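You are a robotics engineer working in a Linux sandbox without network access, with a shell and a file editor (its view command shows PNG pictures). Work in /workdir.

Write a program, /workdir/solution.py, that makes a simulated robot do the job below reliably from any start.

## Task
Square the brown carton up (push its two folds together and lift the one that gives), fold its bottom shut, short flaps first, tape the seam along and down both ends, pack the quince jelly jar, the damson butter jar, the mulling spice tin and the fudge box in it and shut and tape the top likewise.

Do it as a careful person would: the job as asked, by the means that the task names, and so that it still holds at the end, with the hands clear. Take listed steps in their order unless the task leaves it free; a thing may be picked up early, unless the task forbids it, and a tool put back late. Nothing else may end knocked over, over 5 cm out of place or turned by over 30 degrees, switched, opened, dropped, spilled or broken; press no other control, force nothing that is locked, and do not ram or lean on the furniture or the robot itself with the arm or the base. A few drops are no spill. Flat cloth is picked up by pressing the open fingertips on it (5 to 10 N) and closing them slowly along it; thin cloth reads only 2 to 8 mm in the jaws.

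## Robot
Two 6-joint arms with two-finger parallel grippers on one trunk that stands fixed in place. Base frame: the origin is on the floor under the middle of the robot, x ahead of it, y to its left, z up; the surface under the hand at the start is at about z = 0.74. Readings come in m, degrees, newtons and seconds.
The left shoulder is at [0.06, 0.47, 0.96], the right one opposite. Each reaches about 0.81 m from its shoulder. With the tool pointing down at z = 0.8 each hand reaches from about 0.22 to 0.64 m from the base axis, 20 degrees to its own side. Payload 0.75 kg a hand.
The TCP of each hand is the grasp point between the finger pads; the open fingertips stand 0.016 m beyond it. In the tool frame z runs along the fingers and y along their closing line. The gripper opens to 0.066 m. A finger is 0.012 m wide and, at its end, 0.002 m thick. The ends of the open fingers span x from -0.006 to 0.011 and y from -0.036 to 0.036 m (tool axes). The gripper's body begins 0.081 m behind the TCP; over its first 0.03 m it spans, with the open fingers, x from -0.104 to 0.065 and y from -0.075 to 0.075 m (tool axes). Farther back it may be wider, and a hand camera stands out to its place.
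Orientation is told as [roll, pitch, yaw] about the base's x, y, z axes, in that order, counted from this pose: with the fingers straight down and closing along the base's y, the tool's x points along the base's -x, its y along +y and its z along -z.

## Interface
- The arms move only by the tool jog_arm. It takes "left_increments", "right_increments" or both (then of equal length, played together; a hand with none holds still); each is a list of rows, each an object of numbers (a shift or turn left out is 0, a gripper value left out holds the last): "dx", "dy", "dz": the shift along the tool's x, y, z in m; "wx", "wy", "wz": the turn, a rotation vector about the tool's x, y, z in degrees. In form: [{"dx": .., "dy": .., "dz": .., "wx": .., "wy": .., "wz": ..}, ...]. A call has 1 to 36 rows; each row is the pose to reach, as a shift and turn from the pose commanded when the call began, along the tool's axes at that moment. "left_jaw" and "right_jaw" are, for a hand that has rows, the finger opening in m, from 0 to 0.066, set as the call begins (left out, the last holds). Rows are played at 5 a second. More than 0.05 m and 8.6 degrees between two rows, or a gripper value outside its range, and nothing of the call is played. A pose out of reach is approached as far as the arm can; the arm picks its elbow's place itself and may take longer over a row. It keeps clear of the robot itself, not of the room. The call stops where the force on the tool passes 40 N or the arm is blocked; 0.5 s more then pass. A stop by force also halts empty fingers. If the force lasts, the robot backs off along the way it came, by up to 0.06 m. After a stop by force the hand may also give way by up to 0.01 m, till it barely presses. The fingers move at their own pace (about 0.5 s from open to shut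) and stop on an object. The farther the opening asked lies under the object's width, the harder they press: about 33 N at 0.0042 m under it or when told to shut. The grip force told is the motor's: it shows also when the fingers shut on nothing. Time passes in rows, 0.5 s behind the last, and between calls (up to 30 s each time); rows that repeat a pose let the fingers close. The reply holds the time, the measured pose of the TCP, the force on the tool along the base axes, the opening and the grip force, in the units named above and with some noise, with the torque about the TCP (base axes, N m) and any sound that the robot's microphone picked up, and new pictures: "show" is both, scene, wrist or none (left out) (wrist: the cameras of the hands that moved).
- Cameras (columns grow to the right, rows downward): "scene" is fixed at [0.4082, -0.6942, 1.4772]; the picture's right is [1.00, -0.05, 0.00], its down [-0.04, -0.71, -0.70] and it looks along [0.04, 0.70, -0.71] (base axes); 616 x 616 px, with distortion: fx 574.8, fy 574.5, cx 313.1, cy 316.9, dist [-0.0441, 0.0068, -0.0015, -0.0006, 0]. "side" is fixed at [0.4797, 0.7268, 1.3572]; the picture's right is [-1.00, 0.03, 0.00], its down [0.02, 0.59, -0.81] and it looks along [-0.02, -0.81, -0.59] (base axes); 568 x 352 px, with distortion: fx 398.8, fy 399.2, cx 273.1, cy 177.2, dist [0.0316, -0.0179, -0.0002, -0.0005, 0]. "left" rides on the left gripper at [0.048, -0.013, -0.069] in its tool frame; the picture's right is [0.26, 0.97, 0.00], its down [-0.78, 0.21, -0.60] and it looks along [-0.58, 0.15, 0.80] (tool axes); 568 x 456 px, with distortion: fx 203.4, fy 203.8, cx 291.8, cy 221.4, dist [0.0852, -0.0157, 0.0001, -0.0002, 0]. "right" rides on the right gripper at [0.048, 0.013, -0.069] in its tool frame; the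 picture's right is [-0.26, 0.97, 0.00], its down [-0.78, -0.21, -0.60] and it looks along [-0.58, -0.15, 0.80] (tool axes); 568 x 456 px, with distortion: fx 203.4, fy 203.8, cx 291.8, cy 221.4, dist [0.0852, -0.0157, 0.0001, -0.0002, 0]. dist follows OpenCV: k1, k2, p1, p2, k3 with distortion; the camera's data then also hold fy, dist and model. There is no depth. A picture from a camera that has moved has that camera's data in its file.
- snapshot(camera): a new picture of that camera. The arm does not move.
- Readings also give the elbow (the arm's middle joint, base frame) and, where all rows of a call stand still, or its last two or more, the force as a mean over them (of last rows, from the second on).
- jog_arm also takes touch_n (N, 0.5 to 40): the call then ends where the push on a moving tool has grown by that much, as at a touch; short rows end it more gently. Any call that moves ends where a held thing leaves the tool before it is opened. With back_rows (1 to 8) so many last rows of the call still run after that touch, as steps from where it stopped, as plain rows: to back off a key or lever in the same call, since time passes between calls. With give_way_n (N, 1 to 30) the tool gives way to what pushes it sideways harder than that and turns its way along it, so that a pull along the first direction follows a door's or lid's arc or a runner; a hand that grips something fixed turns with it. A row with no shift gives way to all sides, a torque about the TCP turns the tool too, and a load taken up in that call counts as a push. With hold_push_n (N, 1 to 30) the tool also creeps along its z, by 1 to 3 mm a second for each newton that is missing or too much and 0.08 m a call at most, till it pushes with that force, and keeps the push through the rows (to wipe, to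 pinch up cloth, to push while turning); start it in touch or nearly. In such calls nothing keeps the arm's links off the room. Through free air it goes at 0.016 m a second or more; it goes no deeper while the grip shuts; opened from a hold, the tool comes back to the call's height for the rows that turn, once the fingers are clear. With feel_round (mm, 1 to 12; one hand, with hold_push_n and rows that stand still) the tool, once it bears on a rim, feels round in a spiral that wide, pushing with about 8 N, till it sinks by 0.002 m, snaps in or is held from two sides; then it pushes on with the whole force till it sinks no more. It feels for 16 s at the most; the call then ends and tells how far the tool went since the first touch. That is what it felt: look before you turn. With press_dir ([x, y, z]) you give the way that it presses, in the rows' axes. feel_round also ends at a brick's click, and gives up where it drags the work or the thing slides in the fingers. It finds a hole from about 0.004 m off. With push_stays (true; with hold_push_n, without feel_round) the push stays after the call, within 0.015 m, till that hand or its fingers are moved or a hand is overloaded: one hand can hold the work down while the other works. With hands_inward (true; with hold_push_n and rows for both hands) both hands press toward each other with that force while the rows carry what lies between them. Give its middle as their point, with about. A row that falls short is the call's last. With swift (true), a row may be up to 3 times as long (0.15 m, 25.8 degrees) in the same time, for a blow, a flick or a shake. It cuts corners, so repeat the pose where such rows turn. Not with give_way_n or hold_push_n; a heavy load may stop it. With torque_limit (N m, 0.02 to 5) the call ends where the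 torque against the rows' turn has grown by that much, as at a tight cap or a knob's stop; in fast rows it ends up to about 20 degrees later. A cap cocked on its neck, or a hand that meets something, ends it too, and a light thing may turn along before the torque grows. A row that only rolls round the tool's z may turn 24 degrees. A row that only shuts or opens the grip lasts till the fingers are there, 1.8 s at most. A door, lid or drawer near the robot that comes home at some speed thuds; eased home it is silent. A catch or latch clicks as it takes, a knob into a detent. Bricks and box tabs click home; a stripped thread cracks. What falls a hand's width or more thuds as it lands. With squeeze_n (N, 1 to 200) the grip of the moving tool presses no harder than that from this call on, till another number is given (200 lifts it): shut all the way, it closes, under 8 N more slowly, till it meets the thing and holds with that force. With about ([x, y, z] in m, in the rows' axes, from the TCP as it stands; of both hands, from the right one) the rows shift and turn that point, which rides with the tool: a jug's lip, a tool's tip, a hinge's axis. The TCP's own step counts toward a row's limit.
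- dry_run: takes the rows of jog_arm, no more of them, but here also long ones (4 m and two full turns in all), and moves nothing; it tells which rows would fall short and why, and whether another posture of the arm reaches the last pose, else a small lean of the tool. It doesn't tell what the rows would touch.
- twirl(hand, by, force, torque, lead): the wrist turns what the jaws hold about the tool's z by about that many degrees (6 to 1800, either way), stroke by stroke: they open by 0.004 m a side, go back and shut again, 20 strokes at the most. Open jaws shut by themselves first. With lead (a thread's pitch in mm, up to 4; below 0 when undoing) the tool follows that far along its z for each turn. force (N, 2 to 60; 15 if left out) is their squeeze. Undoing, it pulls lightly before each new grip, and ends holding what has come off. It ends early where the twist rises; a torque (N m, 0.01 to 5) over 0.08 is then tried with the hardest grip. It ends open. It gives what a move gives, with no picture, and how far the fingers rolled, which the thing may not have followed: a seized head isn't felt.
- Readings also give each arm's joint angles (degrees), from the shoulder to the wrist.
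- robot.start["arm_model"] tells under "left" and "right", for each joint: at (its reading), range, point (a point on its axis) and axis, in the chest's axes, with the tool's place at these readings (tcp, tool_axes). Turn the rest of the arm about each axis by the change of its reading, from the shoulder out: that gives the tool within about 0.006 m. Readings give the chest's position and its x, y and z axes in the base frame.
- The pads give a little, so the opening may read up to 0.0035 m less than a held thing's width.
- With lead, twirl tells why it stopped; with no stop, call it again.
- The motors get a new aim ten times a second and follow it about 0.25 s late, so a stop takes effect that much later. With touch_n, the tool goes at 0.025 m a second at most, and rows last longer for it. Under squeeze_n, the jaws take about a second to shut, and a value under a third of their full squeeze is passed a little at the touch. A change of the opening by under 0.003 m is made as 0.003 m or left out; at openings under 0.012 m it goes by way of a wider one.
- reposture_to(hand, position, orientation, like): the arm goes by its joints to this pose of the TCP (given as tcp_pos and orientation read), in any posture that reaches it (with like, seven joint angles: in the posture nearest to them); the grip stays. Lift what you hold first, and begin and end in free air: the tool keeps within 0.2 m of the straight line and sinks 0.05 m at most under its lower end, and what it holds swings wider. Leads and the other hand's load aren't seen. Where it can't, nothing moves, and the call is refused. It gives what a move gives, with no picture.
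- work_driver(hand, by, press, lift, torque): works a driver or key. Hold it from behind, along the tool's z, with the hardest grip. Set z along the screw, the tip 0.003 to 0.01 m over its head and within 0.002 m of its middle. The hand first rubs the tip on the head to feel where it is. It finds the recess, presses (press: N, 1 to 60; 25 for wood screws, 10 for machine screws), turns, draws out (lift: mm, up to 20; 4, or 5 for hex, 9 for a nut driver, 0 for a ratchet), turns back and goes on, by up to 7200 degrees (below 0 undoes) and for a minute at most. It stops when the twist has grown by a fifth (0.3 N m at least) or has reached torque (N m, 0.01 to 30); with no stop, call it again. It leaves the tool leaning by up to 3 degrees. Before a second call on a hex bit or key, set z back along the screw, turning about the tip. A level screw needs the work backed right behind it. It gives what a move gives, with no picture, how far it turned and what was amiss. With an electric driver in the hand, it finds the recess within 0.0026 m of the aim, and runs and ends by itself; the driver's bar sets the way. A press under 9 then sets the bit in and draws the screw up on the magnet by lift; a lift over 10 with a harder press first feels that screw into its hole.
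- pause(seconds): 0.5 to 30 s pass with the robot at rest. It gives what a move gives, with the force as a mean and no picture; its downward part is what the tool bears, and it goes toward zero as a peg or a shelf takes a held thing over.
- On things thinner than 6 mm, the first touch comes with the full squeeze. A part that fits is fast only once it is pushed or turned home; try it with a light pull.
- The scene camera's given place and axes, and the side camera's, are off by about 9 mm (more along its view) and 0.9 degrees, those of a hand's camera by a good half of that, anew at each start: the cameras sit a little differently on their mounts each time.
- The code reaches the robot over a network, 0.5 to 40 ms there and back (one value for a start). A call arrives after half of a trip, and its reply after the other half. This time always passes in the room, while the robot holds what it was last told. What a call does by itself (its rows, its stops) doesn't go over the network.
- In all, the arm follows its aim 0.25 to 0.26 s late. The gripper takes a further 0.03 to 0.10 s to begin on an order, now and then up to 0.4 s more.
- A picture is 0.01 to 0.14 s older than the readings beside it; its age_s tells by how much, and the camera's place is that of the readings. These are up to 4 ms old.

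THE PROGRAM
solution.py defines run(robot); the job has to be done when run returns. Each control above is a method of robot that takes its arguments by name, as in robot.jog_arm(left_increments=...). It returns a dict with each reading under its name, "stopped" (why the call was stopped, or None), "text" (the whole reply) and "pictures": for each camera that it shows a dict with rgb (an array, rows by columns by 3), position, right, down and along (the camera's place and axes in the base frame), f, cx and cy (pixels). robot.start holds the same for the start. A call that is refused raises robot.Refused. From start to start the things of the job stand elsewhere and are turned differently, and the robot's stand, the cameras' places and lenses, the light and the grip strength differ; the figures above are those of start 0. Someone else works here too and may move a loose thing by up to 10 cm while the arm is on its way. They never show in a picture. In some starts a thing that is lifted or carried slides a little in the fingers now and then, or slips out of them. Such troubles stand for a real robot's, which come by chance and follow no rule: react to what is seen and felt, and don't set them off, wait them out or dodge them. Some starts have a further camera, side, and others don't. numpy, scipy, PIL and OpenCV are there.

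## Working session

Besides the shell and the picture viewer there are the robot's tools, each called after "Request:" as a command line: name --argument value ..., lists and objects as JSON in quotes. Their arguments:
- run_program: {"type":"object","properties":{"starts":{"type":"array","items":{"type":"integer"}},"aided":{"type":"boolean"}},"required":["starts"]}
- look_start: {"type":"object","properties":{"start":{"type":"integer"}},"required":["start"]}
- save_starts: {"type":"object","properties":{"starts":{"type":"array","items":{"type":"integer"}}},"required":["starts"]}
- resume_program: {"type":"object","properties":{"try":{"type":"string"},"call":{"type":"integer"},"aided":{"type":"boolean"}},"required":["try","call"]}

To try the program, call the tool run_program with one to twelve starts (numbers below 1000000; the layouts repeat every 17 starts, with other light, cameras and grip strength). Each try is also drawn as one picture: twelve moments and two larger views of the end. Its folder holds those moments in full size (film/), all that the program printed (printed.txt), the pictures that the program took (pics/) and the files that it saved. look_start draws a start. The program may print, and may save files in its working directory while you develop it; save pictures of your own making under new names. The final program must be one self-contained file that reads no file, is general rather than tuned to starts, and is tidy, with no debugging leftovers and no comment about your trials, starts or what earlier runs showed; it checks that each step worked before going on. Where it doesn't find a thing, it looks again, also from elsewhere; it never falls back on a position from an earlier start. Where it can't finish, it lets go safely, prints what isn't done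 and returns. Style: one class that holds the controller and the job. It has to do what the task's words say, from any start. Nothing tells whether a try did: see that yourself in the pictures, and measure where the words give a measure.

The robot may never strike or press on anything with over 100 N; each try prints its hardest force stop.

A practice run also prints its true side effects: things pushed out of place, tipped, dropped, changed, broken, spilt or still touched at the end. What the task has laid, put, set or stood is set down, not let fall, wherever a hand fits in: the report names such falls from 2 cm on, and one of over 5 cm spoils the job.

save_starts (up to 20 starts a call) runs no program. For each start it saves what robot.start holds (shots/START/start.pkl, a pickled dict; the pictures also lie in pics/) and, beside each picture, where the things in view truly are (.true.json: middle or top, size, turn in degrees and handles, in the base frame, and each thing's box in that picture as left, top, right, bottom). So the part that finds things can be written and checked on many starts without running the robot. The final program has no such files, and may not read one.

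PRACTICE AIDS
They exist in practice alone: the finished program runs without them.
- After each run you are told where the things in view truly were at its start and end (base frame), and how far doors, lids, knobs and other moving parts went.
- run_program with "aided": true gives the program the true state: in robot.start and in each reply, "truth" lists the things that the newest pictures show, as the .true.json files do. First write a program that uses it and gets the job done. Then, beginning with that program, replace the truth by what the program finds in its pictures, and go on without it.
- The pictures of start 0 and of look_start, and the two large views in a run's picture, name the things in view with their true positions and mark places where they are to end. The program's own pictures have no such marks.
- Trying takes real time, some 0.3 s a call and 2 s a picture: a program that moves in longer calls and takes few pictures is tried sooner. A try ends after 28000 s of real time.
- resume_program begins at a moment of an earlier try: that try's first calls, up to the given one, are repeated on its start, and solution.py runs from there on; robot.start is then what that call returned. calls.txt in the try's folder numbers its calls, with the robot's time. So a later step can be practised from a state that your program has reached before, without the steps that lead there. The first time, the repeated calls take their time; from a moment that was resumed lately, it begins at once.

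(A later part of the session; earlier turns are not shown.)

```bash
cd /workdir; ls; ls dev; cat dev/lib0.py
```

```text
dev
pics
runs
shots
solution.py
start0
__pycache__
an1.py
an2.py
an3.py
an4.py
cam.py
e1.py
e10.py
e11.py
e12.py
e13.py
e14.py
e15.py
e16.py
e17.py
e18.py
e2.py
e3.py
e4.py
e5.py
e6.py
e7.py
e8.py
e9.py
fake.py
fl.py
lib0.py
mk.sh
mont.py
sh.sh
sq.py
import numpy as np, json, pickle, os, time
from scipy.spatial.transform import Rotation as Rot
np.set_printoptions(precision=4, suppress=True, linewidth=200)
R0=np.diag([-1.,1,-1])
def rpy(r,p,y): return Rot.from_euler('xyz',[r,p,y],degrees=True).as_matrix()@R0
def torpy(R): return Rot.from_matrix(R@R0).as_euler('xyz',degrees=True)
def rv(v): return Rot.from_rotvec(np.asarray(v,float),degrees=True).as_matrix()
def torv(R): return Rot.from_matrix(R).as_rotvec(degrees=True)
def V(*a): return np.array(a,float)
def unit(v): v=np.asarray(v,float); return v/np.linalg.norm(v)
def frame(z,y):
    z=unit(z); y=np.asarray(y,float); y=unit(y-z*(y@z)); return np.stack([np.cross(y,z),y,z],1)
def aim(az,tilt,spin=0):
    "fingers lean by tilt toward azimuth az; spin about own axis (0: big camera on the upper side)"
    return Rz(az)@Ry(180-tilt)@Rz(spin)
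def Rz(a): c,s=np.cos(np.radians(a)),np.sin(np.radians(a)); return np.array([[c,-s,0],[s,c,0],[0,0,1]])
def Ry(a): c,s=np.cos(np.radians(a)),np.sin(np.radians(a)); return np.array([[c,0,s],[0,1,0],[-s,0,c]])
def Rx(a): c,s=np.cos(np.radians(a)),np.sin(np.radians(a)); return np.array([[1,0,0],[0,c,-s],[0,s,c]])
H=('left','right')
SH={'left':V(.06,.47,.96),'right':V(.06,-.47,.96)}
SG={'left':V(-1,1,1,-1,1,-1),'right':V(1,1,1,1,1,1)}
LIM=np.array([[-175,175],[-104,70],[2,178],[-175,175],[-105,126],[-175,175]],float)
LW=0.1997
def fk(h,q,full=False):
    q=np.array(q,float)*SG[h]
    A=Rz(q[0]); e=SH[h]+A@Ry(q[1])@V(.05955,0,.3); F=A@Ry(q[1]+q[2]); w=e+F[:,2]*.3
    G=F@Rz(q[3]); R=G@Ry(q[4])@Rz(q[5]); p=w+R[:,2]*LW
    if full:
        ax=np.array([V(0,0,1),A[:,1],A[:,1],F[:,2],G[:,1],R[:,2]])*SG[h][:,None]
        return p,R,np.array([SH[h],SH[h],e,w,w,w]),ax
    return p,R
def ik(h,p,R,near=None,flip=False):
    w=p-R[:,2]*LW-SH[h]; q1=np.degrees(np.arctan2(w[1],w[0])); r=np.hypot(w[0],w[1]); d=np.hypot(r,w[2])
    a=np.hypot(.05955,.3); off=np.degrees(np.arctan2(.05955,.3))
    c=(a*a+d*d-.09)/(2*a*d)
    if abs(c)>1: return None
    q2=np.degrees(np.arctan2(r,w[2])-np.arccos(c))-off
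    q3=180-np.degrees(np.arccos((a*a+.09-d*d)/(.6*a)))+off
    M=(Rz(q1)@Ry(q2+q3)).T@R
    S=[]
    for s in (1,-1):
        q5=s*np.degrees(np.arccos(np.clip(M[2,2],-1,1))); q4=np.degrees(np.arctan2(s*M[1,2],s*M[0,2])); q6=np.degrees(np.arctan2(s*M[2,1],-s*M[2,0]))
        S.append(V(q1,q2,q3,q4,q5,q6)*SG[h])
    if near is None: return S[int(flip)]
    return min(S,key=lambda q:np.abs(q-near).sum())
def margin(q): return -99 if q is None else min((q-LIM[:,0]).min(),(LIM[:,1]-q).min())
def q6(L,h): return np.array(L[h+'_joint angles'],float)[[0,1,3,4,5,6]]
def cstate(T):
    D={t['name'].replace('brown carton ',''):t for t in T or []}; o=''
    if 'brown carton' in D: t=D['brown carton']; o+=f"C{t['centre']} yaw {t['yaw']} tilt {t['tilt']} "
    for k,t in sorted(D.items()):
        if 'now' in t: o+=''.join(w[0] for w in k.split()[:2])+f"={t['now']:.0f} "
    for k,t in D.items():
        if 'gun' in k: o+=f"G{t['centre']} yaw {t['yaw']} tilt {t['tilt']} "
    return o
def band(h,q,load=0.):
    p,R,P,A=fk(h,q,True); rad=unit(np.r_[(P[3]-SH[h])[:2],0])
    t=9.81*(.8*((P[1]+P[2])/2-P[1])+.75*((P[2]+P[3])/2-P[1])+.9*(P[3]+R[:,2]*.07-P[1]))@rad
    up=V(-.12,-.55+.12*t,0,-.2,-.22,-.2); dn=V(.12,.4+.25*t,.8,.2,.22,.2)
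    return (up+dn)/2,(dn-up)/2
def lag(h,q,s):
    c,w=band(h,q); return c-w*s
class B:
    def __init__(s,robot,prev=None):
        s.t0=time.time(); s.r=robot; s.last=robot.start; s.n=0; s.f=open('out.txt','w'); s.log=[]
        s.cmd={h:(s.pose(h)[0],R0.copy()) for h in H}
        s.at={h:s.pose(h) for h in H}; s.q={h:q6(s.last,h) for h in H}; s.dir={h:np.zeros(6) for h in H}
        if prev:
            d,k=prev[:2]; lg=[e for e in pickle.load(open(f'/workdir/runs/{d}/log.pkl','rb')) if e['n']<=k]
            for a in ('cmd','at','q','dir'): setattr(s,a,dict(lg[-1][a]))
            s.n=prev[-1]; s.log=lg
            for e in s.log: e.pop('pic',None)
    def say(s,*a): print(*a,file=s.f,flush=True)
    def pose(s,h): return np.array(s.last[h+'_tcp_pos'],float),rpy(*s.last[h+'_orientation'])
    def state(s): return dict(n=s.n,cmd=dict(s.cmd),at=dict(s.at),q=dict(s.q),dir=dict(s.dir))
    def rep(s,tag='',hands=H):
        L=s.last
        s.say(f"[{s.n}] {tag} t={L['time']} W={time.time()-s.t0:.0f} {L.get('stopped') or ''} {cstate(L.get('truth'))}")
        for h in hands:
            p,R=s.pose(h); cp,cR=s.at[h]
            s.say(f"   {h[0]} p={np.round(p,3)} e={np.round((p-cp)*1000).astype(int)} er={np.round(torv(R@cR.T),1)} F={np.round(L[h+'_wrist_force']).astype(int)} w={L[h+'_grip_width']} g={L[h+'_grasp_force']:.0f} q={q6(L,h).round().astype(int)}")
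        for l in L['text'].split('\n'):
            if not l.startswith(('left_','right_','time','chest')) and 'allow a turn' not in l: s.say('   >',l)
        s.log.append(dict(s.state(),tag=tag,L={k:v for k,v in s.last.items() if k!='pictures'}))
        if s.last.get('pictures'): s.log[-1]['pics']={c:{k:v for k,v in p.items() if k!='rgb'} for c,p in s.last['pictures'].items()}
    def path(s,h,wps,step,ang):
        p,R=s.at[h]; out=[]
        for q,Q in wps:
            q=np.array(q,float); w=torv(R.T@Q)
            n=max(1,int(np.ceil(max(np.linalg.norm(q-p)/step,np.linalg.norm(w)/ang))))
            out+=[(p+(q-p)*i/n,R@rv(w*i/n)) for i in range(1,n+1)]
            p,R=q,Q
        return out
    def go(s,left=None,right=None,step=0.025,ang=6,hold=0,tag='',raw=False,through=True,**kw):
        P={}; C={}; step=min(step,.032); ang=min(ang,6.5)
        for h,w in (('left',left),('right',right)):
            if w is None: continue
            if isinstance(w,tuple): w=[w]
            P[h]=list(w) if raw else s.path(h,w,step,ang)
        n=max(len(v) for v in P.values())+hold
        for h in P:
            P[h]+= [P[h][-1]]*(n-len(P[h])); q=s.q[h]; d=s.dir[h]; C[h]=[]
            for p,R in P[h]:
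                q2=ik(h,p,R,q)
                if margin(q2)<0: raise RuntimeError(f'{h} out of reach {p} {torpy(R)} {q2}')
                d=np.clip(d+(q2-q)/.25,-1,1); q=q2
                C[h].append((fk(h,q-lag(h,q,d)),q,d))
        show=kw.pop('show',None)
        for i in range(0,n,36):
            a=dict(kw)
            for h in P:
                p,R=s.cmd[h]; rows=[]
                for (q,Q),_,_ in C[h][i:i+36]:
                    d=R.T@(q-p); w=torv(R.T@Q)
                    rows.append(dict(zip(('dx','dy','dz','wx','wy','wz'),map(float,[*d,*w]))))
                a[h+'_increments']=rows
            if show and i+36>=n: a['show']=show
            s.last=s.r.jog_arm(**a); s.n+=1
            for h in P: s.cmd[h],s.q[h],s.dir[h]=C[h][i:i+36][-1]; s.at[h]=P[h][i:i+36][-1]
            st=s.last.get('stopped')
            s.rep(tag,list(P))
            if st:
                for h in (H if 'force' in st else P): s.at[h]=s.cmd[h]=s.pose(h); s.q[h]=q6(s.last,h)
                s.log[-1].update(s.state())
                if 'held thing left' in st and through:
                    k=i+int(st.split('row ')[1].split()[0]); rest={h:P[h][min(k,n-1):] for h in P}
                    return s.go(**rest,step=max(step,.03),ang=7,tag=tag+'+',**{a:v for a,v in kw.items() if 'jaw' not in a})
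                return False
        return True
    def jaw(s,h,w,hold=3,**kw):
        return s.go(**{h:s.at[h],h+'_jaw':w},hold=hold,tag=f'jaw {w}',**kw)
    def post(s,h,p,R,like=None,tag='post'):
        q=ik(h,p,R,like); d=np.clip((q-s.q[h])/.25,-1,1); c=fk(h,q-lag(h,q,d))
        a=dict(hand=h,position=[float(v) for v in c[0]],orientation=[float(v) for v in torpy(c[1])],like=[float(v) for v in np.insert(q,2,0)])
        s.last=s.r.reposture_to(**a); s.n+=1; s.cmd[h]=c; s.at[h]=(np.array(p,float),R); s.q[h]=q; s.dir[h]=d; s.rep(tag,[h])
    def sync(s,h):
        p,R=s.pose(h); s.cmd[h]=(s.cmd[h][0]+p-s.at[h][0],R@s.at[h][1].T@s.cmd[h][1]); s.at[h]=(p,R); s.q[h]=q6(s.last,h)
    def err(s,h): return s.pose(h)[0]-s.at[h][0]
    def feel(s,step=.007,lag=.005,left_jaw=None,right_jaw=None,**W):
        "lower hands from the given poses till they lag; returns measured tip heights"
        z={}; s.go(**W,tag="over",**{k:v for k,v in dict(left_jaw=left_jaw,right_jaw=right_jaw).items() if v is not None})
        for i in range(8):
            s.go(**{h:(s.at[h][0]-V(0,0,step),s.at[h][1]) for h in W if h not in z},tag='feel')
            for h in W:
                if h not in z and s.err(h)[2]>lag: z[h]=round(s.pose(h)[0][2]+s.at[h][1][2,2]*.016,4)
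            if len(z)==len(W): break
        s.say('felt',z); return z
    def pause(s,t,hands=()):
        s.last=s.r.pause(seconds=t); s.n+=1; s.rep('pause',hands)
    def snap(s,*cs):
        for c in cs:
            r=s.r.snapshot(camera=c); s.pic=r['pictures'][c]; s.n+=1
            if 'truth' in r: s.last['truth']=r['truth']
            s.log.append(dict(s.state(),tag='snap '+c,L={**s.last,**r,'pictures':None},pic={k:v for k,v in s.pic.items()}))
    def truth(s): return {t['name'].replace('brown carton ',''):t for t in s.last.get('truth',[])}
    def done(s): pickle.dump(s.log,open('log.pkl','wb'))
def tip(p,R,d=.016): return (np.array(p,float)-R[:,2]*d,R)
def cs(a): return np.cos(np.radians(a))
def sn(a): return np.sin(np.radians(a))
def wang(b):
    t=b.truth()
    return t['left wall']['now'] if 'left wall' in t else t['right wall']['now'] if 'right wall' in t else 180-t['back wall']['now']
def cxy(b): return b.truth()['brown carton']['centre'][:2]
def vgrip(cx,cy,th,w=.03,press=0.,back=0.):
    be=np.clip((180-th)/2,18,50); R=rpy(be,0,0)
    u=w*(cs(be)+sn(be)*cs(max(th,90-be))/sn(max(th,90-be)))
    C=V(cx,cy-.11-.15*cs(th)-.0035*np.tan(np.radians(90-max(th,60)/2)),.747+.15*sn(th))
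    return tip(C+V(0,u,0)-w/2*R[:,1]+press*V(0,cs(th),-sn(th))-back*R[:,2],R)
ROLLER=V(.1415,-.050,0)
class Gun:
    def __init__(s,gu=-.048,gz=-.006,lean=0):
        s.g=V(gu,-.0165,gz); s.Rg=Ry(-lean)@R0
    def lying(s,c,yaw,dz=0): G=Rz(yaw); return (V(*c)+G@s.g+V(0,0,dz),G@s.Rg)
    def at(s,p,az,lam):
        d=V(cs(az),sn(az),0); z=V(0,0,1); u=-z*cs(lam)-d*sn(lam); v=-d*cs(lam)+z*sn(lam)
        G=np.stack([u,v,np.cross(u,v)],1); return (np.asarray(p)+G@(s.g-ROLLER),G@s.Rg)
class Box:
    "standing carton: centre c of the upper rim, seam azimuth az"
    def __init__(s,c,az=0): s.c=V(*c); s.az=az
    def P(s,a,b,h=0): return s.c+Rz(s.az)@V(a,b,h)
    def flap(s,side,ang,r,along=0):
        "point on the outer face of a flap; side 0 far, 90 left, 180 near, 270 right"
        short=side%180==0; d=(.108 if short else .0735)-r*sn(ang)+.002*cs(ang); h=(-.004 if short else 0)+r*cs(ang)+.002*sn(ang)
        return s.c+Rz(s.az+side)@V(d,along,h)
def tbox(b,z=.916):
    t=b.truth()['inside']; return Box((*t['top'][:2],z),(t['yaw']+90)%180-90)
def lean(az,t,R): return Rz(az)@Ry(-t)@Rz(-az)@R

def tbox(b,z=.916):
    t=b.truth(); ys=t['inside']; az=(ys['yaw']+90)%180-90
    for a,c in (('left wall','right wall'),('left bottom flap','right bottom flap')):
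        if a in t and c in t:
            k='pivot' if 'flap' in a else 'centre'; m=(V(*t[a][k])+V(*t[c][k]))/2; return Box((m[0],m[1],z),az)
    return Box((*ys['top'][:2],z),az)
def arc(a0,a1,d=10): return np.linspace(a0,a1,int(np.ceil(abs(a1-a0)/d))+1)
```

```bash
cd /workdir; cat dev/e16.py; echo ------; cat dev/fl.py; echo ------; cat dev/e18.py; echo -----; cat dev/mk.sh dev/sh.sh
```

```text
def square(b,top=130,dwell=2):
    fake='Fake' in str(b.r)
    cx,cy=cxy(b); yl=cy+.113; yr=cy-.263
    RL,RR=aim(-90,22),aim(90,22)
    b.post('left',*tip((cx,yl+.03,.79),RL)); b.post('right',*tip((cx,yr-.03,.79),RR))
    z=b.feel(left=tip((cx,yl+.025,.76),RL),right=tip((cx,yr-.025,.76),RR),left_jaw=.04,right_jaw=.04) if not fake else dict(left=.745,right=.745)
    L=lambda dy,dz,R=RL: tip((cx,yl+dy,z['left']+dz),R)
    Rr=lambda a,c,s=0: tip((cx,cy-.11+s-(.153-c)*cs(a),z['right']+.002+(.153-c)*sn(a)),RR)
    b.go(left=[L(.02,0),L(-.003,-.001)],right=[Rr(0,-.02),Rr(0,.0)],step=.01)
    c=0
    for i in range(8):
        c+=.006; b.go(right=Rr(0,c),tag=f'c={c:.3f}')
        if b.err('right')[1]<-.010: break
    for a in (9,14,18,22,25):
        b.go(right=Rr(a,c),step=.008,tag=f'a={a}')
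        if wang(b)>5: break
        c+=.003
    b.go(right=[Rr(a,.008) for a in range(a+5,46,5)],step=.012,tag='45')
    def Rw(a):
        return Rr(a,np.interp(a,(60,90),(.008,.013)))
    b.go(right=[Rw(a) for a in range(50,91,4)],left=L(-.002,.002,aim(-90,55)),step=.012,tag='90')
    for t in range(100,top+1,10): b.go(right=[Rw(a) for a in (t-5,t)],step=.012,tag=f'{t}')
    b.pause(dwell)
    b.go(right=[Rw(a) for a in range(top-10,49,-10)]+[(Rw(50)[0]+V(0,-.05,.04),RR)],tag='release')
    b.go(left=[tip((cx,cy+.16,.87),aim(-90,50)),tip((cx-.07,cy+.3,.98),aim(-70,30))],step=.04,tag='left away')

def mainA(b):
    square(b); fake='Fake' in str(b.r)
    cx,cy=cxy(b); th=60 if fake else wang(b); y=cy-.15*cs(th); z=.745+.15*sn(th)
    R=aim(0,88,-90); x=cx-.033
    b.go(right=[tip((cx-.07,cy-.25,.97),aim(45,50,0)),tip((x-.12,y,.96),aim(0,58,-90)),tip((x-.11,y,z),aim(0,58,-90))],right_jaw=.066,step=.035,ang=7,tag='before')
    b.snap('right')
    b.go(right=[tip((x-.06,y,z),aim(0,70,-90)),tip((x-.03,y,z),aim(0,80,-90)),tip((x,y,z),R)],step=.015,tag='in'); b.jaw('right',0.,hold=2); b.snap('side')
    b.go(right=tip((x,y,z+.11),R),tag='up')
    D=aim(0,0,-90)
    b.go(right=tip((.45,-.13,.99),D),tag='pitch'); b.snap('side')
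    D=Rz(-90)@D
    b.go(right=tip((.39,-.19,.97),D),tag='yaw'); b.snap('scene')
    b.go(right=tip((.39,-.19,.74+.126+.04),D),step=.012,tag='down'); b.snap('scene','side','left')
    for t in b.last.get('truth',[]):
        if 'carton' in t['name']: b.say(t)
def mainB(b):
    cx,cy=cxy(b); g=Gun(gu=-.05,gz=-.006,lean=0); c,yaw=(.427,-.459,.769),17
    b.post('right',*g.lying(c,yaw,.1))
    b.go(right=[g.lying(c,yaw,.06),g.lying(c,yaw)],right_jaw=.066,step=.015,show='wrist')
    b.jaw('right',0.)
    b.go(right=g.lying(c,yaw,.2),tag='lift',show='wrist'); g=Gun(-.05,-.006,41)
    b.post('left',V(.45,-.07,.85),aim(-100,55))
    y=-.2; z=.7525+.012; P=lambda x,dz,l: g.at((x,y,z+dz),180,l)
    b.go(right=P(.46,.08,20),tag='carry'); b.snap('left'); b.go(right=P(.46,.04,20))
    for dz in (.015,.005,-.003,-.01): b.go(right=P(.46,dz,20),tag=f'down {dz}')
    b.snap('left')
    b.go(right=P(.42,-.008,20),step=.006,tag='roll'); b.snap('left')
    b.go(right=P(.38,-.008,20),step=.006,tag='roll'); b.snap('left')
    b.go(right=P(.37,.025,20),step=.006,tag='lift'); b.snap('left')
    b.go(right=P(.35,.05,20),step=.006,tag='lift'); b.snap('left')
    b.go(right=P(.35,.05,-30),step=.012,tag='tilt'); b.snap('left')
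    b.go(right=P(.32,.07,-60),step=.012,tag='tilt'); b.snap('left')
    b.go(right=P(.29,.07,-75),step=.012,tag='tilt'); b.snap('left')
    b.go(right=P(.36,.05,-20),step=.012,tag='slack'); b.snap('left')
    b.go(right=P(.36,.2,0),step=.012,tag='pull'); b.snap('left','scene')
def main(b): {.42:mainA,.37:mainB}[round(cxy(b)[0],2)](b)
------
def shut(b,X):
    A=X.az; RR=aim(A,0,-90); RL=aim(A,50)
    def rs(a): p,R=tip(X.flap(0,a,.064,-.02),RR); return (p-Rz(A)@V(.035,0,0),R)
    ls=lambda a: tip(X.flap(180,a,np.interp(a,(0,100),(.055,.042))),RL)
    over=lambda P,h: (P[0]+V(0,0,h),P[1])
    b.go(left=[over(ls(-25),.06),ls(-25)],right=[over(rs(-20),.03),rs(-20)],left_jaw=.04,right_jaw=.066,tag='before'); b.snap('scene')
    for a0,a1 in ((-15,20),(30,60),(70,90),(100,106)): b.go(left=[ls(a) for a in arc(a0,a1)],right=[rs(a) for a in arc(a0,a1)],tag=f'short {a1}')
    b.snap('scene','right')
    RL=aim(A-70,48); ll=lambda a: tip(X.flap(90,a,.05),RL)
    b.go(left=[(ls(90)[0]+Rz(A)@V(-.09,0,.06),aim(A,50)),tip(X.P(-.17,.12,.07),aim(A-30,48))],tag='left out')
    b.go(left=[tip(X.P(-.05,.14,.06),RL),ll(-35)],tag='round')
    for a0,a1 in ((-25,20),(30,60),(70,96)): b.go(left=[ll(a) for a in arc(a0,a1)],tag=f'long {a1}')
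    b.snap('scene')
    b.go(right=over(b.at['right'],.11),tag='right out')
    RR=aim(A+90,45); rl=lambda a: tip(X.flap(270,a,.05),RR)
    b.go(right=[tip(X.P(0,-.12,.11),aim(A+60,25,-20)),rl(-35)],right_jaw=.04,tag='round')
    for a0,a1 in ((-25,20),(30,60),(70,96)): b.go(right=[rl(a) for a in arc(a0,a1)],tag=f'long {a1}')
    b.snap('scene')
------
PREV=('021_start1',31,31)
def shut(b,X):
    A=X.az; RR=aim(A,0,-90); RL=aim(A,50)
    def rs(a): p,R=tip(X.flap(0,a,.064,-.02),RR); return (p-Rz(A)@V(.035,0,0),R)
    ls=lambda a: tip(X.flap(180,a,np.interp(a,(0,100),(.055,.042))),RL)
    over=lambda P,h: (P[0]+V(0,0,h),P[1])
    b.go(left=[over(ls(-25),.06),ls(-25)],right=[over(rs(-20),.03),rs(-20)],left_jaw=.04,right_jaw=.066,tag='before'); b.snap('scene')
    for a0,a1 in ((-15,20),(30,60),(70,90),(100,106)): b.go(left=[ls(a) for a in arc(a0,a1)],right=[rs(a) for a in arc(a0,a1)],tag=f'short {a1}')
    b.snap('scene','right')
    RL=aim(A-70,48); ll=lambda a: tip(X.flap(90,a,.05),RL)
    b.go(left=[(ls(90)[0]+Rz(A)@V(-.09,0,.06),aim(A,50)),tip(X.P(-.17,.12,.07),aim(A-30,48))],tag='left out')
    b.go(left=[tip(X.P(-.05,.14,.06),RL),ll(-35)],tag='round')
    for a0,a1 in ((-25,20),(30,60),(70,96)): b.go(left=[ll(a) for a in arc(a0,a1)],tag=f'long {a1}')
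    b.snap('scene')
    b.go(right=over(b.at['right'],.11),tag='right out')
    RR=aim(A+90,45); rl=lambda a: tip(X.flap(270,a,.05),RR)
    b.go(right=[tip(X.P(0,-.12,.11),aim(A+60,25,-20)),rl(-35)],right_jaw=.04,tag='round')
    for a0,a1 in ((-25,20),(30,60),(70,96)): b.go(right=[rl(a) for a in arc(a0,a1)],tag=f'long {a1}')
    b.snap('scene')
def main(b):
    fake='Fake' in str(b.r)
    b.post('left',*tip((.25,.15,1.03),aim(-45,45))); b.sync('right')
    X=Box((.37,-.09,.916),-30); R=aim(-30,0,0)
    b.go(right=[tip(X.P(-.013,-.073,.01),R),tip(X.P(-.013,-.073,-.009),R)],step=.015,tag='set down')
    b.jaw('right',.025,hold=2); b.go(right=tip(X.P(-.013,-.073,.11),R),tag='out')
    if not fake: X=tbox(b)
    b.say('box',X.c,X.az)
    b.go(right=tip(X.P(.05,-.04,.11),aim(X.az,0,-90)),tag='spin')
    shut(b,X)
-----
#!/bin/bash
cat > /workdir/solution.py <<EOT
import sys; sys.path.insert(0,'/workdir/dev')
from lib0 import *
$(cat $1)
def run(robot):
    b=B(robot,globals().get('PREV'))
    try: main(b)
    finally: b.done()
EOT
#!/bin/bash
# compact view of the newest run's log
d=${D:-$(ls -td /workdir/runs/* | head -1)}
sed -e 's/ [bflr][bt]=-\?0\b//g; s/ er=\[[^]]*\]//; s/ W=[0-9]*//; s/ yaw -90.0 tilt 0//; s/ bw=[0-9]*//; s/  */ /g; s/\[ /[/g' $d/out.txt | { [ -z "$Q" ] && sed 's/ q=\[[^]]*\]//' || cat; } | { [ -z "$G" ] && sed 's/ G\[.*//' || cat; } | grep -v '^ > stopped' | awk '/^\[|^===|^RES|^felt/{printf "\n%s",$0;next}{printf " |%s",$0}' | cut -c1-${C:-260}
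```

Request:
resume_program --try "021_start1" --call 31 --aided true

```text
start 1: the program ran to its end; ended at 92 s after 26 calls; force stops 2, the hardest at 41 N; side effects: gift carton left bottom is still touched; gift carton front bottom is still touched; gift carton right bottom is still touched; picture: runs/023_start1/film.png
truly, at the start (base frame, m): brown carton middle [0.42, -0.14, 0.742], turned -90.0 degrees; quince jelly jar middle [0.458, 0.311, 0.784], turned -84.0 degrees; brown carton inside top [0.375, -0.14, 0.818], turned -90.0 degrees; damson butter jar middle [0.459, 0.221, 0.784], turned -84.0 degrees; mulling spice tin middle [0.358, 0.31, 0.773], turned -98.0 degrees; fudge box middle [0.359, 0.22, 0.766], turned -87.0 degrees; brown carton left bottom flap middle [0.335, -0.105, 0.748], turned to 0.0 degrees (shut 90.0, open 0.0); brown carton front bottom flap middle [0.331, -0.14, 0.742], turned to 0.0 degrees (shut 90.0, open 0.0); preserves board middle [0.409, 0.265, 0.744], turned -90.0 degrees; brown carton left wall middle [0.42, -0.105, 0.748], turned to 2.0 degrees (shut 90.0, open 0.0); brown carton back bottom flap middle [0.331, -0.29, 0.751], turned to 0.0 degrees (shut 90.0, open 0.0); brown carton right bottom flap middle [0.335, -0.325, 0.744], turned to -0.0 degrees (shut 90.0, open 0.0); brown carton back wall middle [0.42, -0.29, 0.751], turned to 178.0 degrees (shut 90.0, open 0.0); brown carton left top flap middle [0.505, -0.105, 0.748], turned to 0.0 degrees (shut 90.0, open 0.0); brown carton front top flap middle [0.509, -0.14, 0.742], turned to 0.0 degrees (shut 90.0, open 0.0); brown carton right wall middle [0.42, -0.325, 0.744], turned to 2.0 degrees (shut 90.0, open 0.0)
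truly, at the end (base frame, m): brown carton middle [0.387, -0.119, 0.88], turned 107.0 degrees; quince jelly jar middle [0.458, 0.311, 0.784], turned -84.0 degrees; brown carton inside top [0.309, -0.143, 0.915], turned 107.0 degrees; damson butter jar middle [0.459, 0.221, 0.784], turned -84.0 degrees; mulling spice tin middle [0.358, 0.31, 0.773], turned -98.0 degrees; fudge box middle [0.359, 0.22, 0.766], turned -87.0 degrees; brown carton front bottom flap middle [0.395, -0.118, 0.966], turned to -30.0 degrees (shut 90.0, open 0.0); brown carton left bottom flap middle [0.336, -0.193, 0.942], turned to 52.5 degrees (shut 90.0, open 0.0); brown carton right bottom flap middle [0.27, -0.013, 0.957], turned to 5.0 degrees (shut 90.0, open 0.0); brown carton back bottom flap middle [0.224, -0.111, 0.952], turned to -1.2 degrees (shut 90.0, open 0.0); brown carton right wall middle [0.279, -0.006, 0.873], turned to 68.3 degrees (shut 90.0, open 0.0); brown carton back wall middle [0.234, -0.107, 0.864], turned to 111.7 degrees (shut 90.0, open 0.0); brown carton left wall middle [0.342, -0.22, 0.871], turned to 68.3 degrees (shut 90.0, open 0.0); brown carton front top flap middle [0.396, -0.116, 0.792], turned to 1.3 degrees (shut 90.0, open 0.0); brown carton right top flap middle [0.289, -0.001, 0.789], turned to -1.8 degrees (shut 90.0, open 0.0); brown carton back top flap middle [0.251, -0.101, 0.777], turned to 11.4 degrees (shut 90.0, open 0.0)
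truly, parts that move: brown carton left bottom flap turns from 90 (shut) to 0 (open) degrees: 0 at the start, -0.1 to 52.5 on the way, 52.5 at the end; brown carton front bottom flap turns from 90 (shut) to 0 (open) degrees: 0 at the start, -31.1 to 0.1 on the way, -30 at the end; brown carton left wall turns from 90 (shut) to 0 (open) degrees: 2 at the start, 2 to 88.3 on the way, 68.3 at the end; brown carton back bottom flap turns from 90 (shut) to 0 (open) degrees: 0 at the start, -7.9 to 0.7 on the way, -1.2 at the end; brown carton right bottom flap turns from 90 (shut) to 0 (open) degrees: -0 at the start, -0 to 15.8 on the way, 5 at the end; brown carton back wall turns from 90 (shut) to 0 (open) degrees: 178 at the start, 91.7 to 178 on the way, 111.7 at the end; brown carton left top flap turns from 90 (shut) to 0 (open) degrees: 0 at the start, -0.1 to 0.4 on the way, 0.4 at the end; brown carton front top flap turns from 90 (shut) to 0 (open) degrees: 0 at the start, 0 to 2 on the way, 1.3 at the end
```

```bash
cd /workdir; bash dev/sh.sh; ls runs/023_start1/pics
```

```text
[32] post t=54.1 C[0.41, -0.037, 0.87] yaw -180.0 tilt 90 bb=1 lw=78 rw=78  | l p=[0.243 0.158 1.04 ] e=[1 0 -2] F=[6 -11 4] w=0.0401 g=0 | > stops so far: 1, the hardest at 40 N
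[33] set down t=56.2 C[0.413, -0.02, 0.869] yaw 150.0 tilt 90 bb=1 lw=79 rw=79  | r p=[0.323 -0.145 0.927] e=[0 2 4] F=[2 4 11] w=0.0029 g=33 | > stops so far: 1, the hardest at 40 N
[34] jaw 0.025 t=58.4 C[0.412, -0.019, 0.866] yaw 151.0 tilt 90 bb=1 lw=79 rw=79  | r p=[0.322 -0.145 0.927] e=[0 2 4] F=[-3 -2 -2] w=0.0247 g=0 | > stops so far: 1, the hardest at 40 N
[35] out t=59.9 C[0.412, -0.019, 0.866] yaw 151.0 tilt 90 bb=1 lw=79 rw=79  | r p=[0.321 -0.146 1.039] e=[-2 0 -3] F=[0 -1 -8] w=0.0247 g=0 | > stops so far: 1, the hardest at 40 N |box [0.363 -0.078 0.916] -29.0
[36] spin t=63.6 C[0.412, -0.019, 0.866] yaw 151.0 tilt 90 bb=1 ft=1 lw=79 rw=79  | r p=[0.386 -0.136 1.042] e=[-1 1 0] F=[-12 -12 -6] w=0.0247 g=0 | > stops so far: 1, the hardest at 40 N
[37] before t=66.2 C[0.412, -0.019, 0.866] yaw 151.0 tilt 90 bb=1 ft=1 lw=79 rw=79  | l p=[0.235 -0.008 0.974] e=[-1 0 2] F=[1 -2 6] w=0.0401 g=0 | r p=[0.438 -0.141 0.991] e=[0 1 4] F=[8 7 6] w=0.0658 g=0 | > stops so far: 1, the hardest at 40 N
[39] short 20 t=67.7 C[0.385, -0.056, 0.866] yaw 173.0 tilt 90 bb=-1 fb=-2 ft=1 lb=6 lw=56 rb=5 rw=56  | l p=[0.268 -0.028 0.971] e=[-3 0 -1] F=[-5 16 1] w=0.0401 g=0 | r p=[0.403 -0.123 0.988] e=[3 -2 0] F=[18 15 5] w=0.066 g=1 | > stops so far: 1, the hardes
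[40] short 60 t=69.0 C[0.389, -0.063, 0.866] yaw 173.0 tilt 90 bb=-7 fb=-17 lb=28 lw=53 rb=15 rw=53  | l p=[0.294 -0.039 0.957] e=[1 0 9] F=[-5 14 7] w=0.0391 g=0 | r p=[0.387 -0.113 0.979] e=[18 -9 18] F=[22 10 14] w=0.066 g=2 | > stops so far: 1, the hardest
[41] short 90 t=70.4 stopped in row 3 (right hand): the force on the tool passed its limit at 40 N (the readings are from after the stop); the commanded pose is now the measured one C[0.389, -0.064, 0.866] yaw 175.0 tilt 90 bb=-8 fb=-31 lb=45 lw=53 rb=16 rw=53
[42] short 106 t=71.8 stopped in row 4 (right hand): the force on the tool passed its limit at 41 N (the readings are from after the stop); the commanded pose is now the measured one C[0.386, -0.062, 0.866] yaw 178.0 tilt 90 bb=-6 fb=-31 ft=2 lb=45 lw=54 rb=14
[45] left out t=74.4 C[0.343, 0.106, 0.92] yaw 155.0 tilt 112 bb=-2 fb=-19 ft=1 lb=19 lw=88 rb=2 rt=1 rw=88  | l p=[0.267 0.117 1.003] e=[1 -2 6] F=[7 -14 -1] w=0.0401 g=0 | > stops so far: 3, the hardest at 41 N
[46] round t=77.0 C[0.467, -0.028, 0.907] yaw 117.0 tilt 113 bb=-2 fb=-18 ft=1 lb=25 lw=58 rb=4 rt=1 rw=58  | l p=[0.417 0.028 0.981] e=[2 4 15] F=[-16 18 2] w=0.0406 g=2 | > stops so far: 3, the hardest at 41 N
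[47] long 20 t=79.2 C[0.463, -0.047, 0.911] yaw 124.0 tilt 117 bb=-2 fb=-22 ft=1 lb=33 lw=50 rb=4 rt=1 rw=50  | l p=[0.402 -0.008 0.986] e=[9 8 12] F=[-19 27 -1] w=0.0415 g=10 | > stops so far: 3, the hardest at 41 N
[48] long 60 t=81.1 C[0.462, -0.066, 0.905] yaw 128.0 tilt 118 bb=-2 fb=-26 ft=1 lb=34 lw=43 rb=4 rw=43  | l p=[0.397 -0.028 0.976] e=[17 11 22] F=[-13 28 8] w=0.0434 g=18 | > stops so far: 3, the hardest at 41 N
[49] long 96 t=82.4 C[0.458, -0.076, 0.896] yaw 129.0 tilt 116 bb=-2 bt=14 fb=-27 ft=1 lb=33 lw=38 rb=4 rw=38  | l p=[0.394 -0.036 0.966] e=[18 9 42] F=[-2 19 22] w=0.0434 g=18 | > stops so far: 3, the hardest at 41 N
[51] right out t=84.5 stopped in row 5 (left hand): the held thing left the tool; the commanded pose is now the measured one C[0.386, -0.119, 0.881] yaw 103.0 tilt 98 bb=-1 bt=14 fb=-30 ft=1 lb=22 lw=71 rb=6 rt=-2 rw=71  | r p=[0.382 -0.104 1.069] e=[0 0 -6] F
[52] right out+ t=85.2 C[0.386, -0.118, 0.881] yaw 103.0 tilt 98 bb=-1 bt=14 fb=-29 ft=1 lb=22 lw=71 rb=6 rt=-2 rw=71  | r p=[0.382 -0.105 1.08 ] e=[0 -1 5] F=[-10 -12 -10] w=0.0658 g=0 | > stops so far: 3, the hardest at 41 N
[53] round t=87.7 C[0.385, -0.118, 0.88] yaw 105.0 tilt 97 bb=-1 fb=-30 ft=1 lb=31 lw=71 rb=6 rt=-2 rw=71  | r p=[0.308 -0.172 0.99 ] e=[1 6 23] F=[0 6 16] w=0.0394 g=0 | > stops so far: 3, the hardest at 41 N
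[54] long 20 t=89.5 C[0.39, -0.118, 0.881] yaw 107.0 tilt 97 bb=-1 fb=-30 ft=1 lb=22 lw=68 rb=6 rt=-2 rw=68  | r p=[0.329 -0.14 0.982] e=[0 -1 8] F=[-7 -10 -1] w=0.0396 g=0 | > stops so far: 3, the hardest at 41 N
[55] long 60 t=90.8 C[0.39, -0.117, 0.881] yaw 107.0 tilt 97 bb=-1 fb=-30 ft=1 lb=32 lw=68 rb=6 rt=-2 rw=68  | r p=[0.342 -0.114 0.965] e=[0 1 11] F=[-9 -8 4] w=0.0396 g=0 | > stops so far: 3, the hardest at 41 N
[56] long 96 t=92.2 C[0.387, -0.119, 0.88] yaw 107.0 tilt 97 bb=-1 bt=11 fb=-30 ft=1 lb=52 lw=68 rb=5 rt=-2 rw=68  | r p=[0.342 -0.097 0.949] e=[-4 11 25] F=[2 8 12] w=0.0389 g=0 | > stops so far: 3, the hardest at 41 N
050_scene.json
050_scene.png
056_scene.json
056_scene.png
057_right.json
057_right.png
065_scene.json
065_scene.png
073_scene.json
073_scene.png
```

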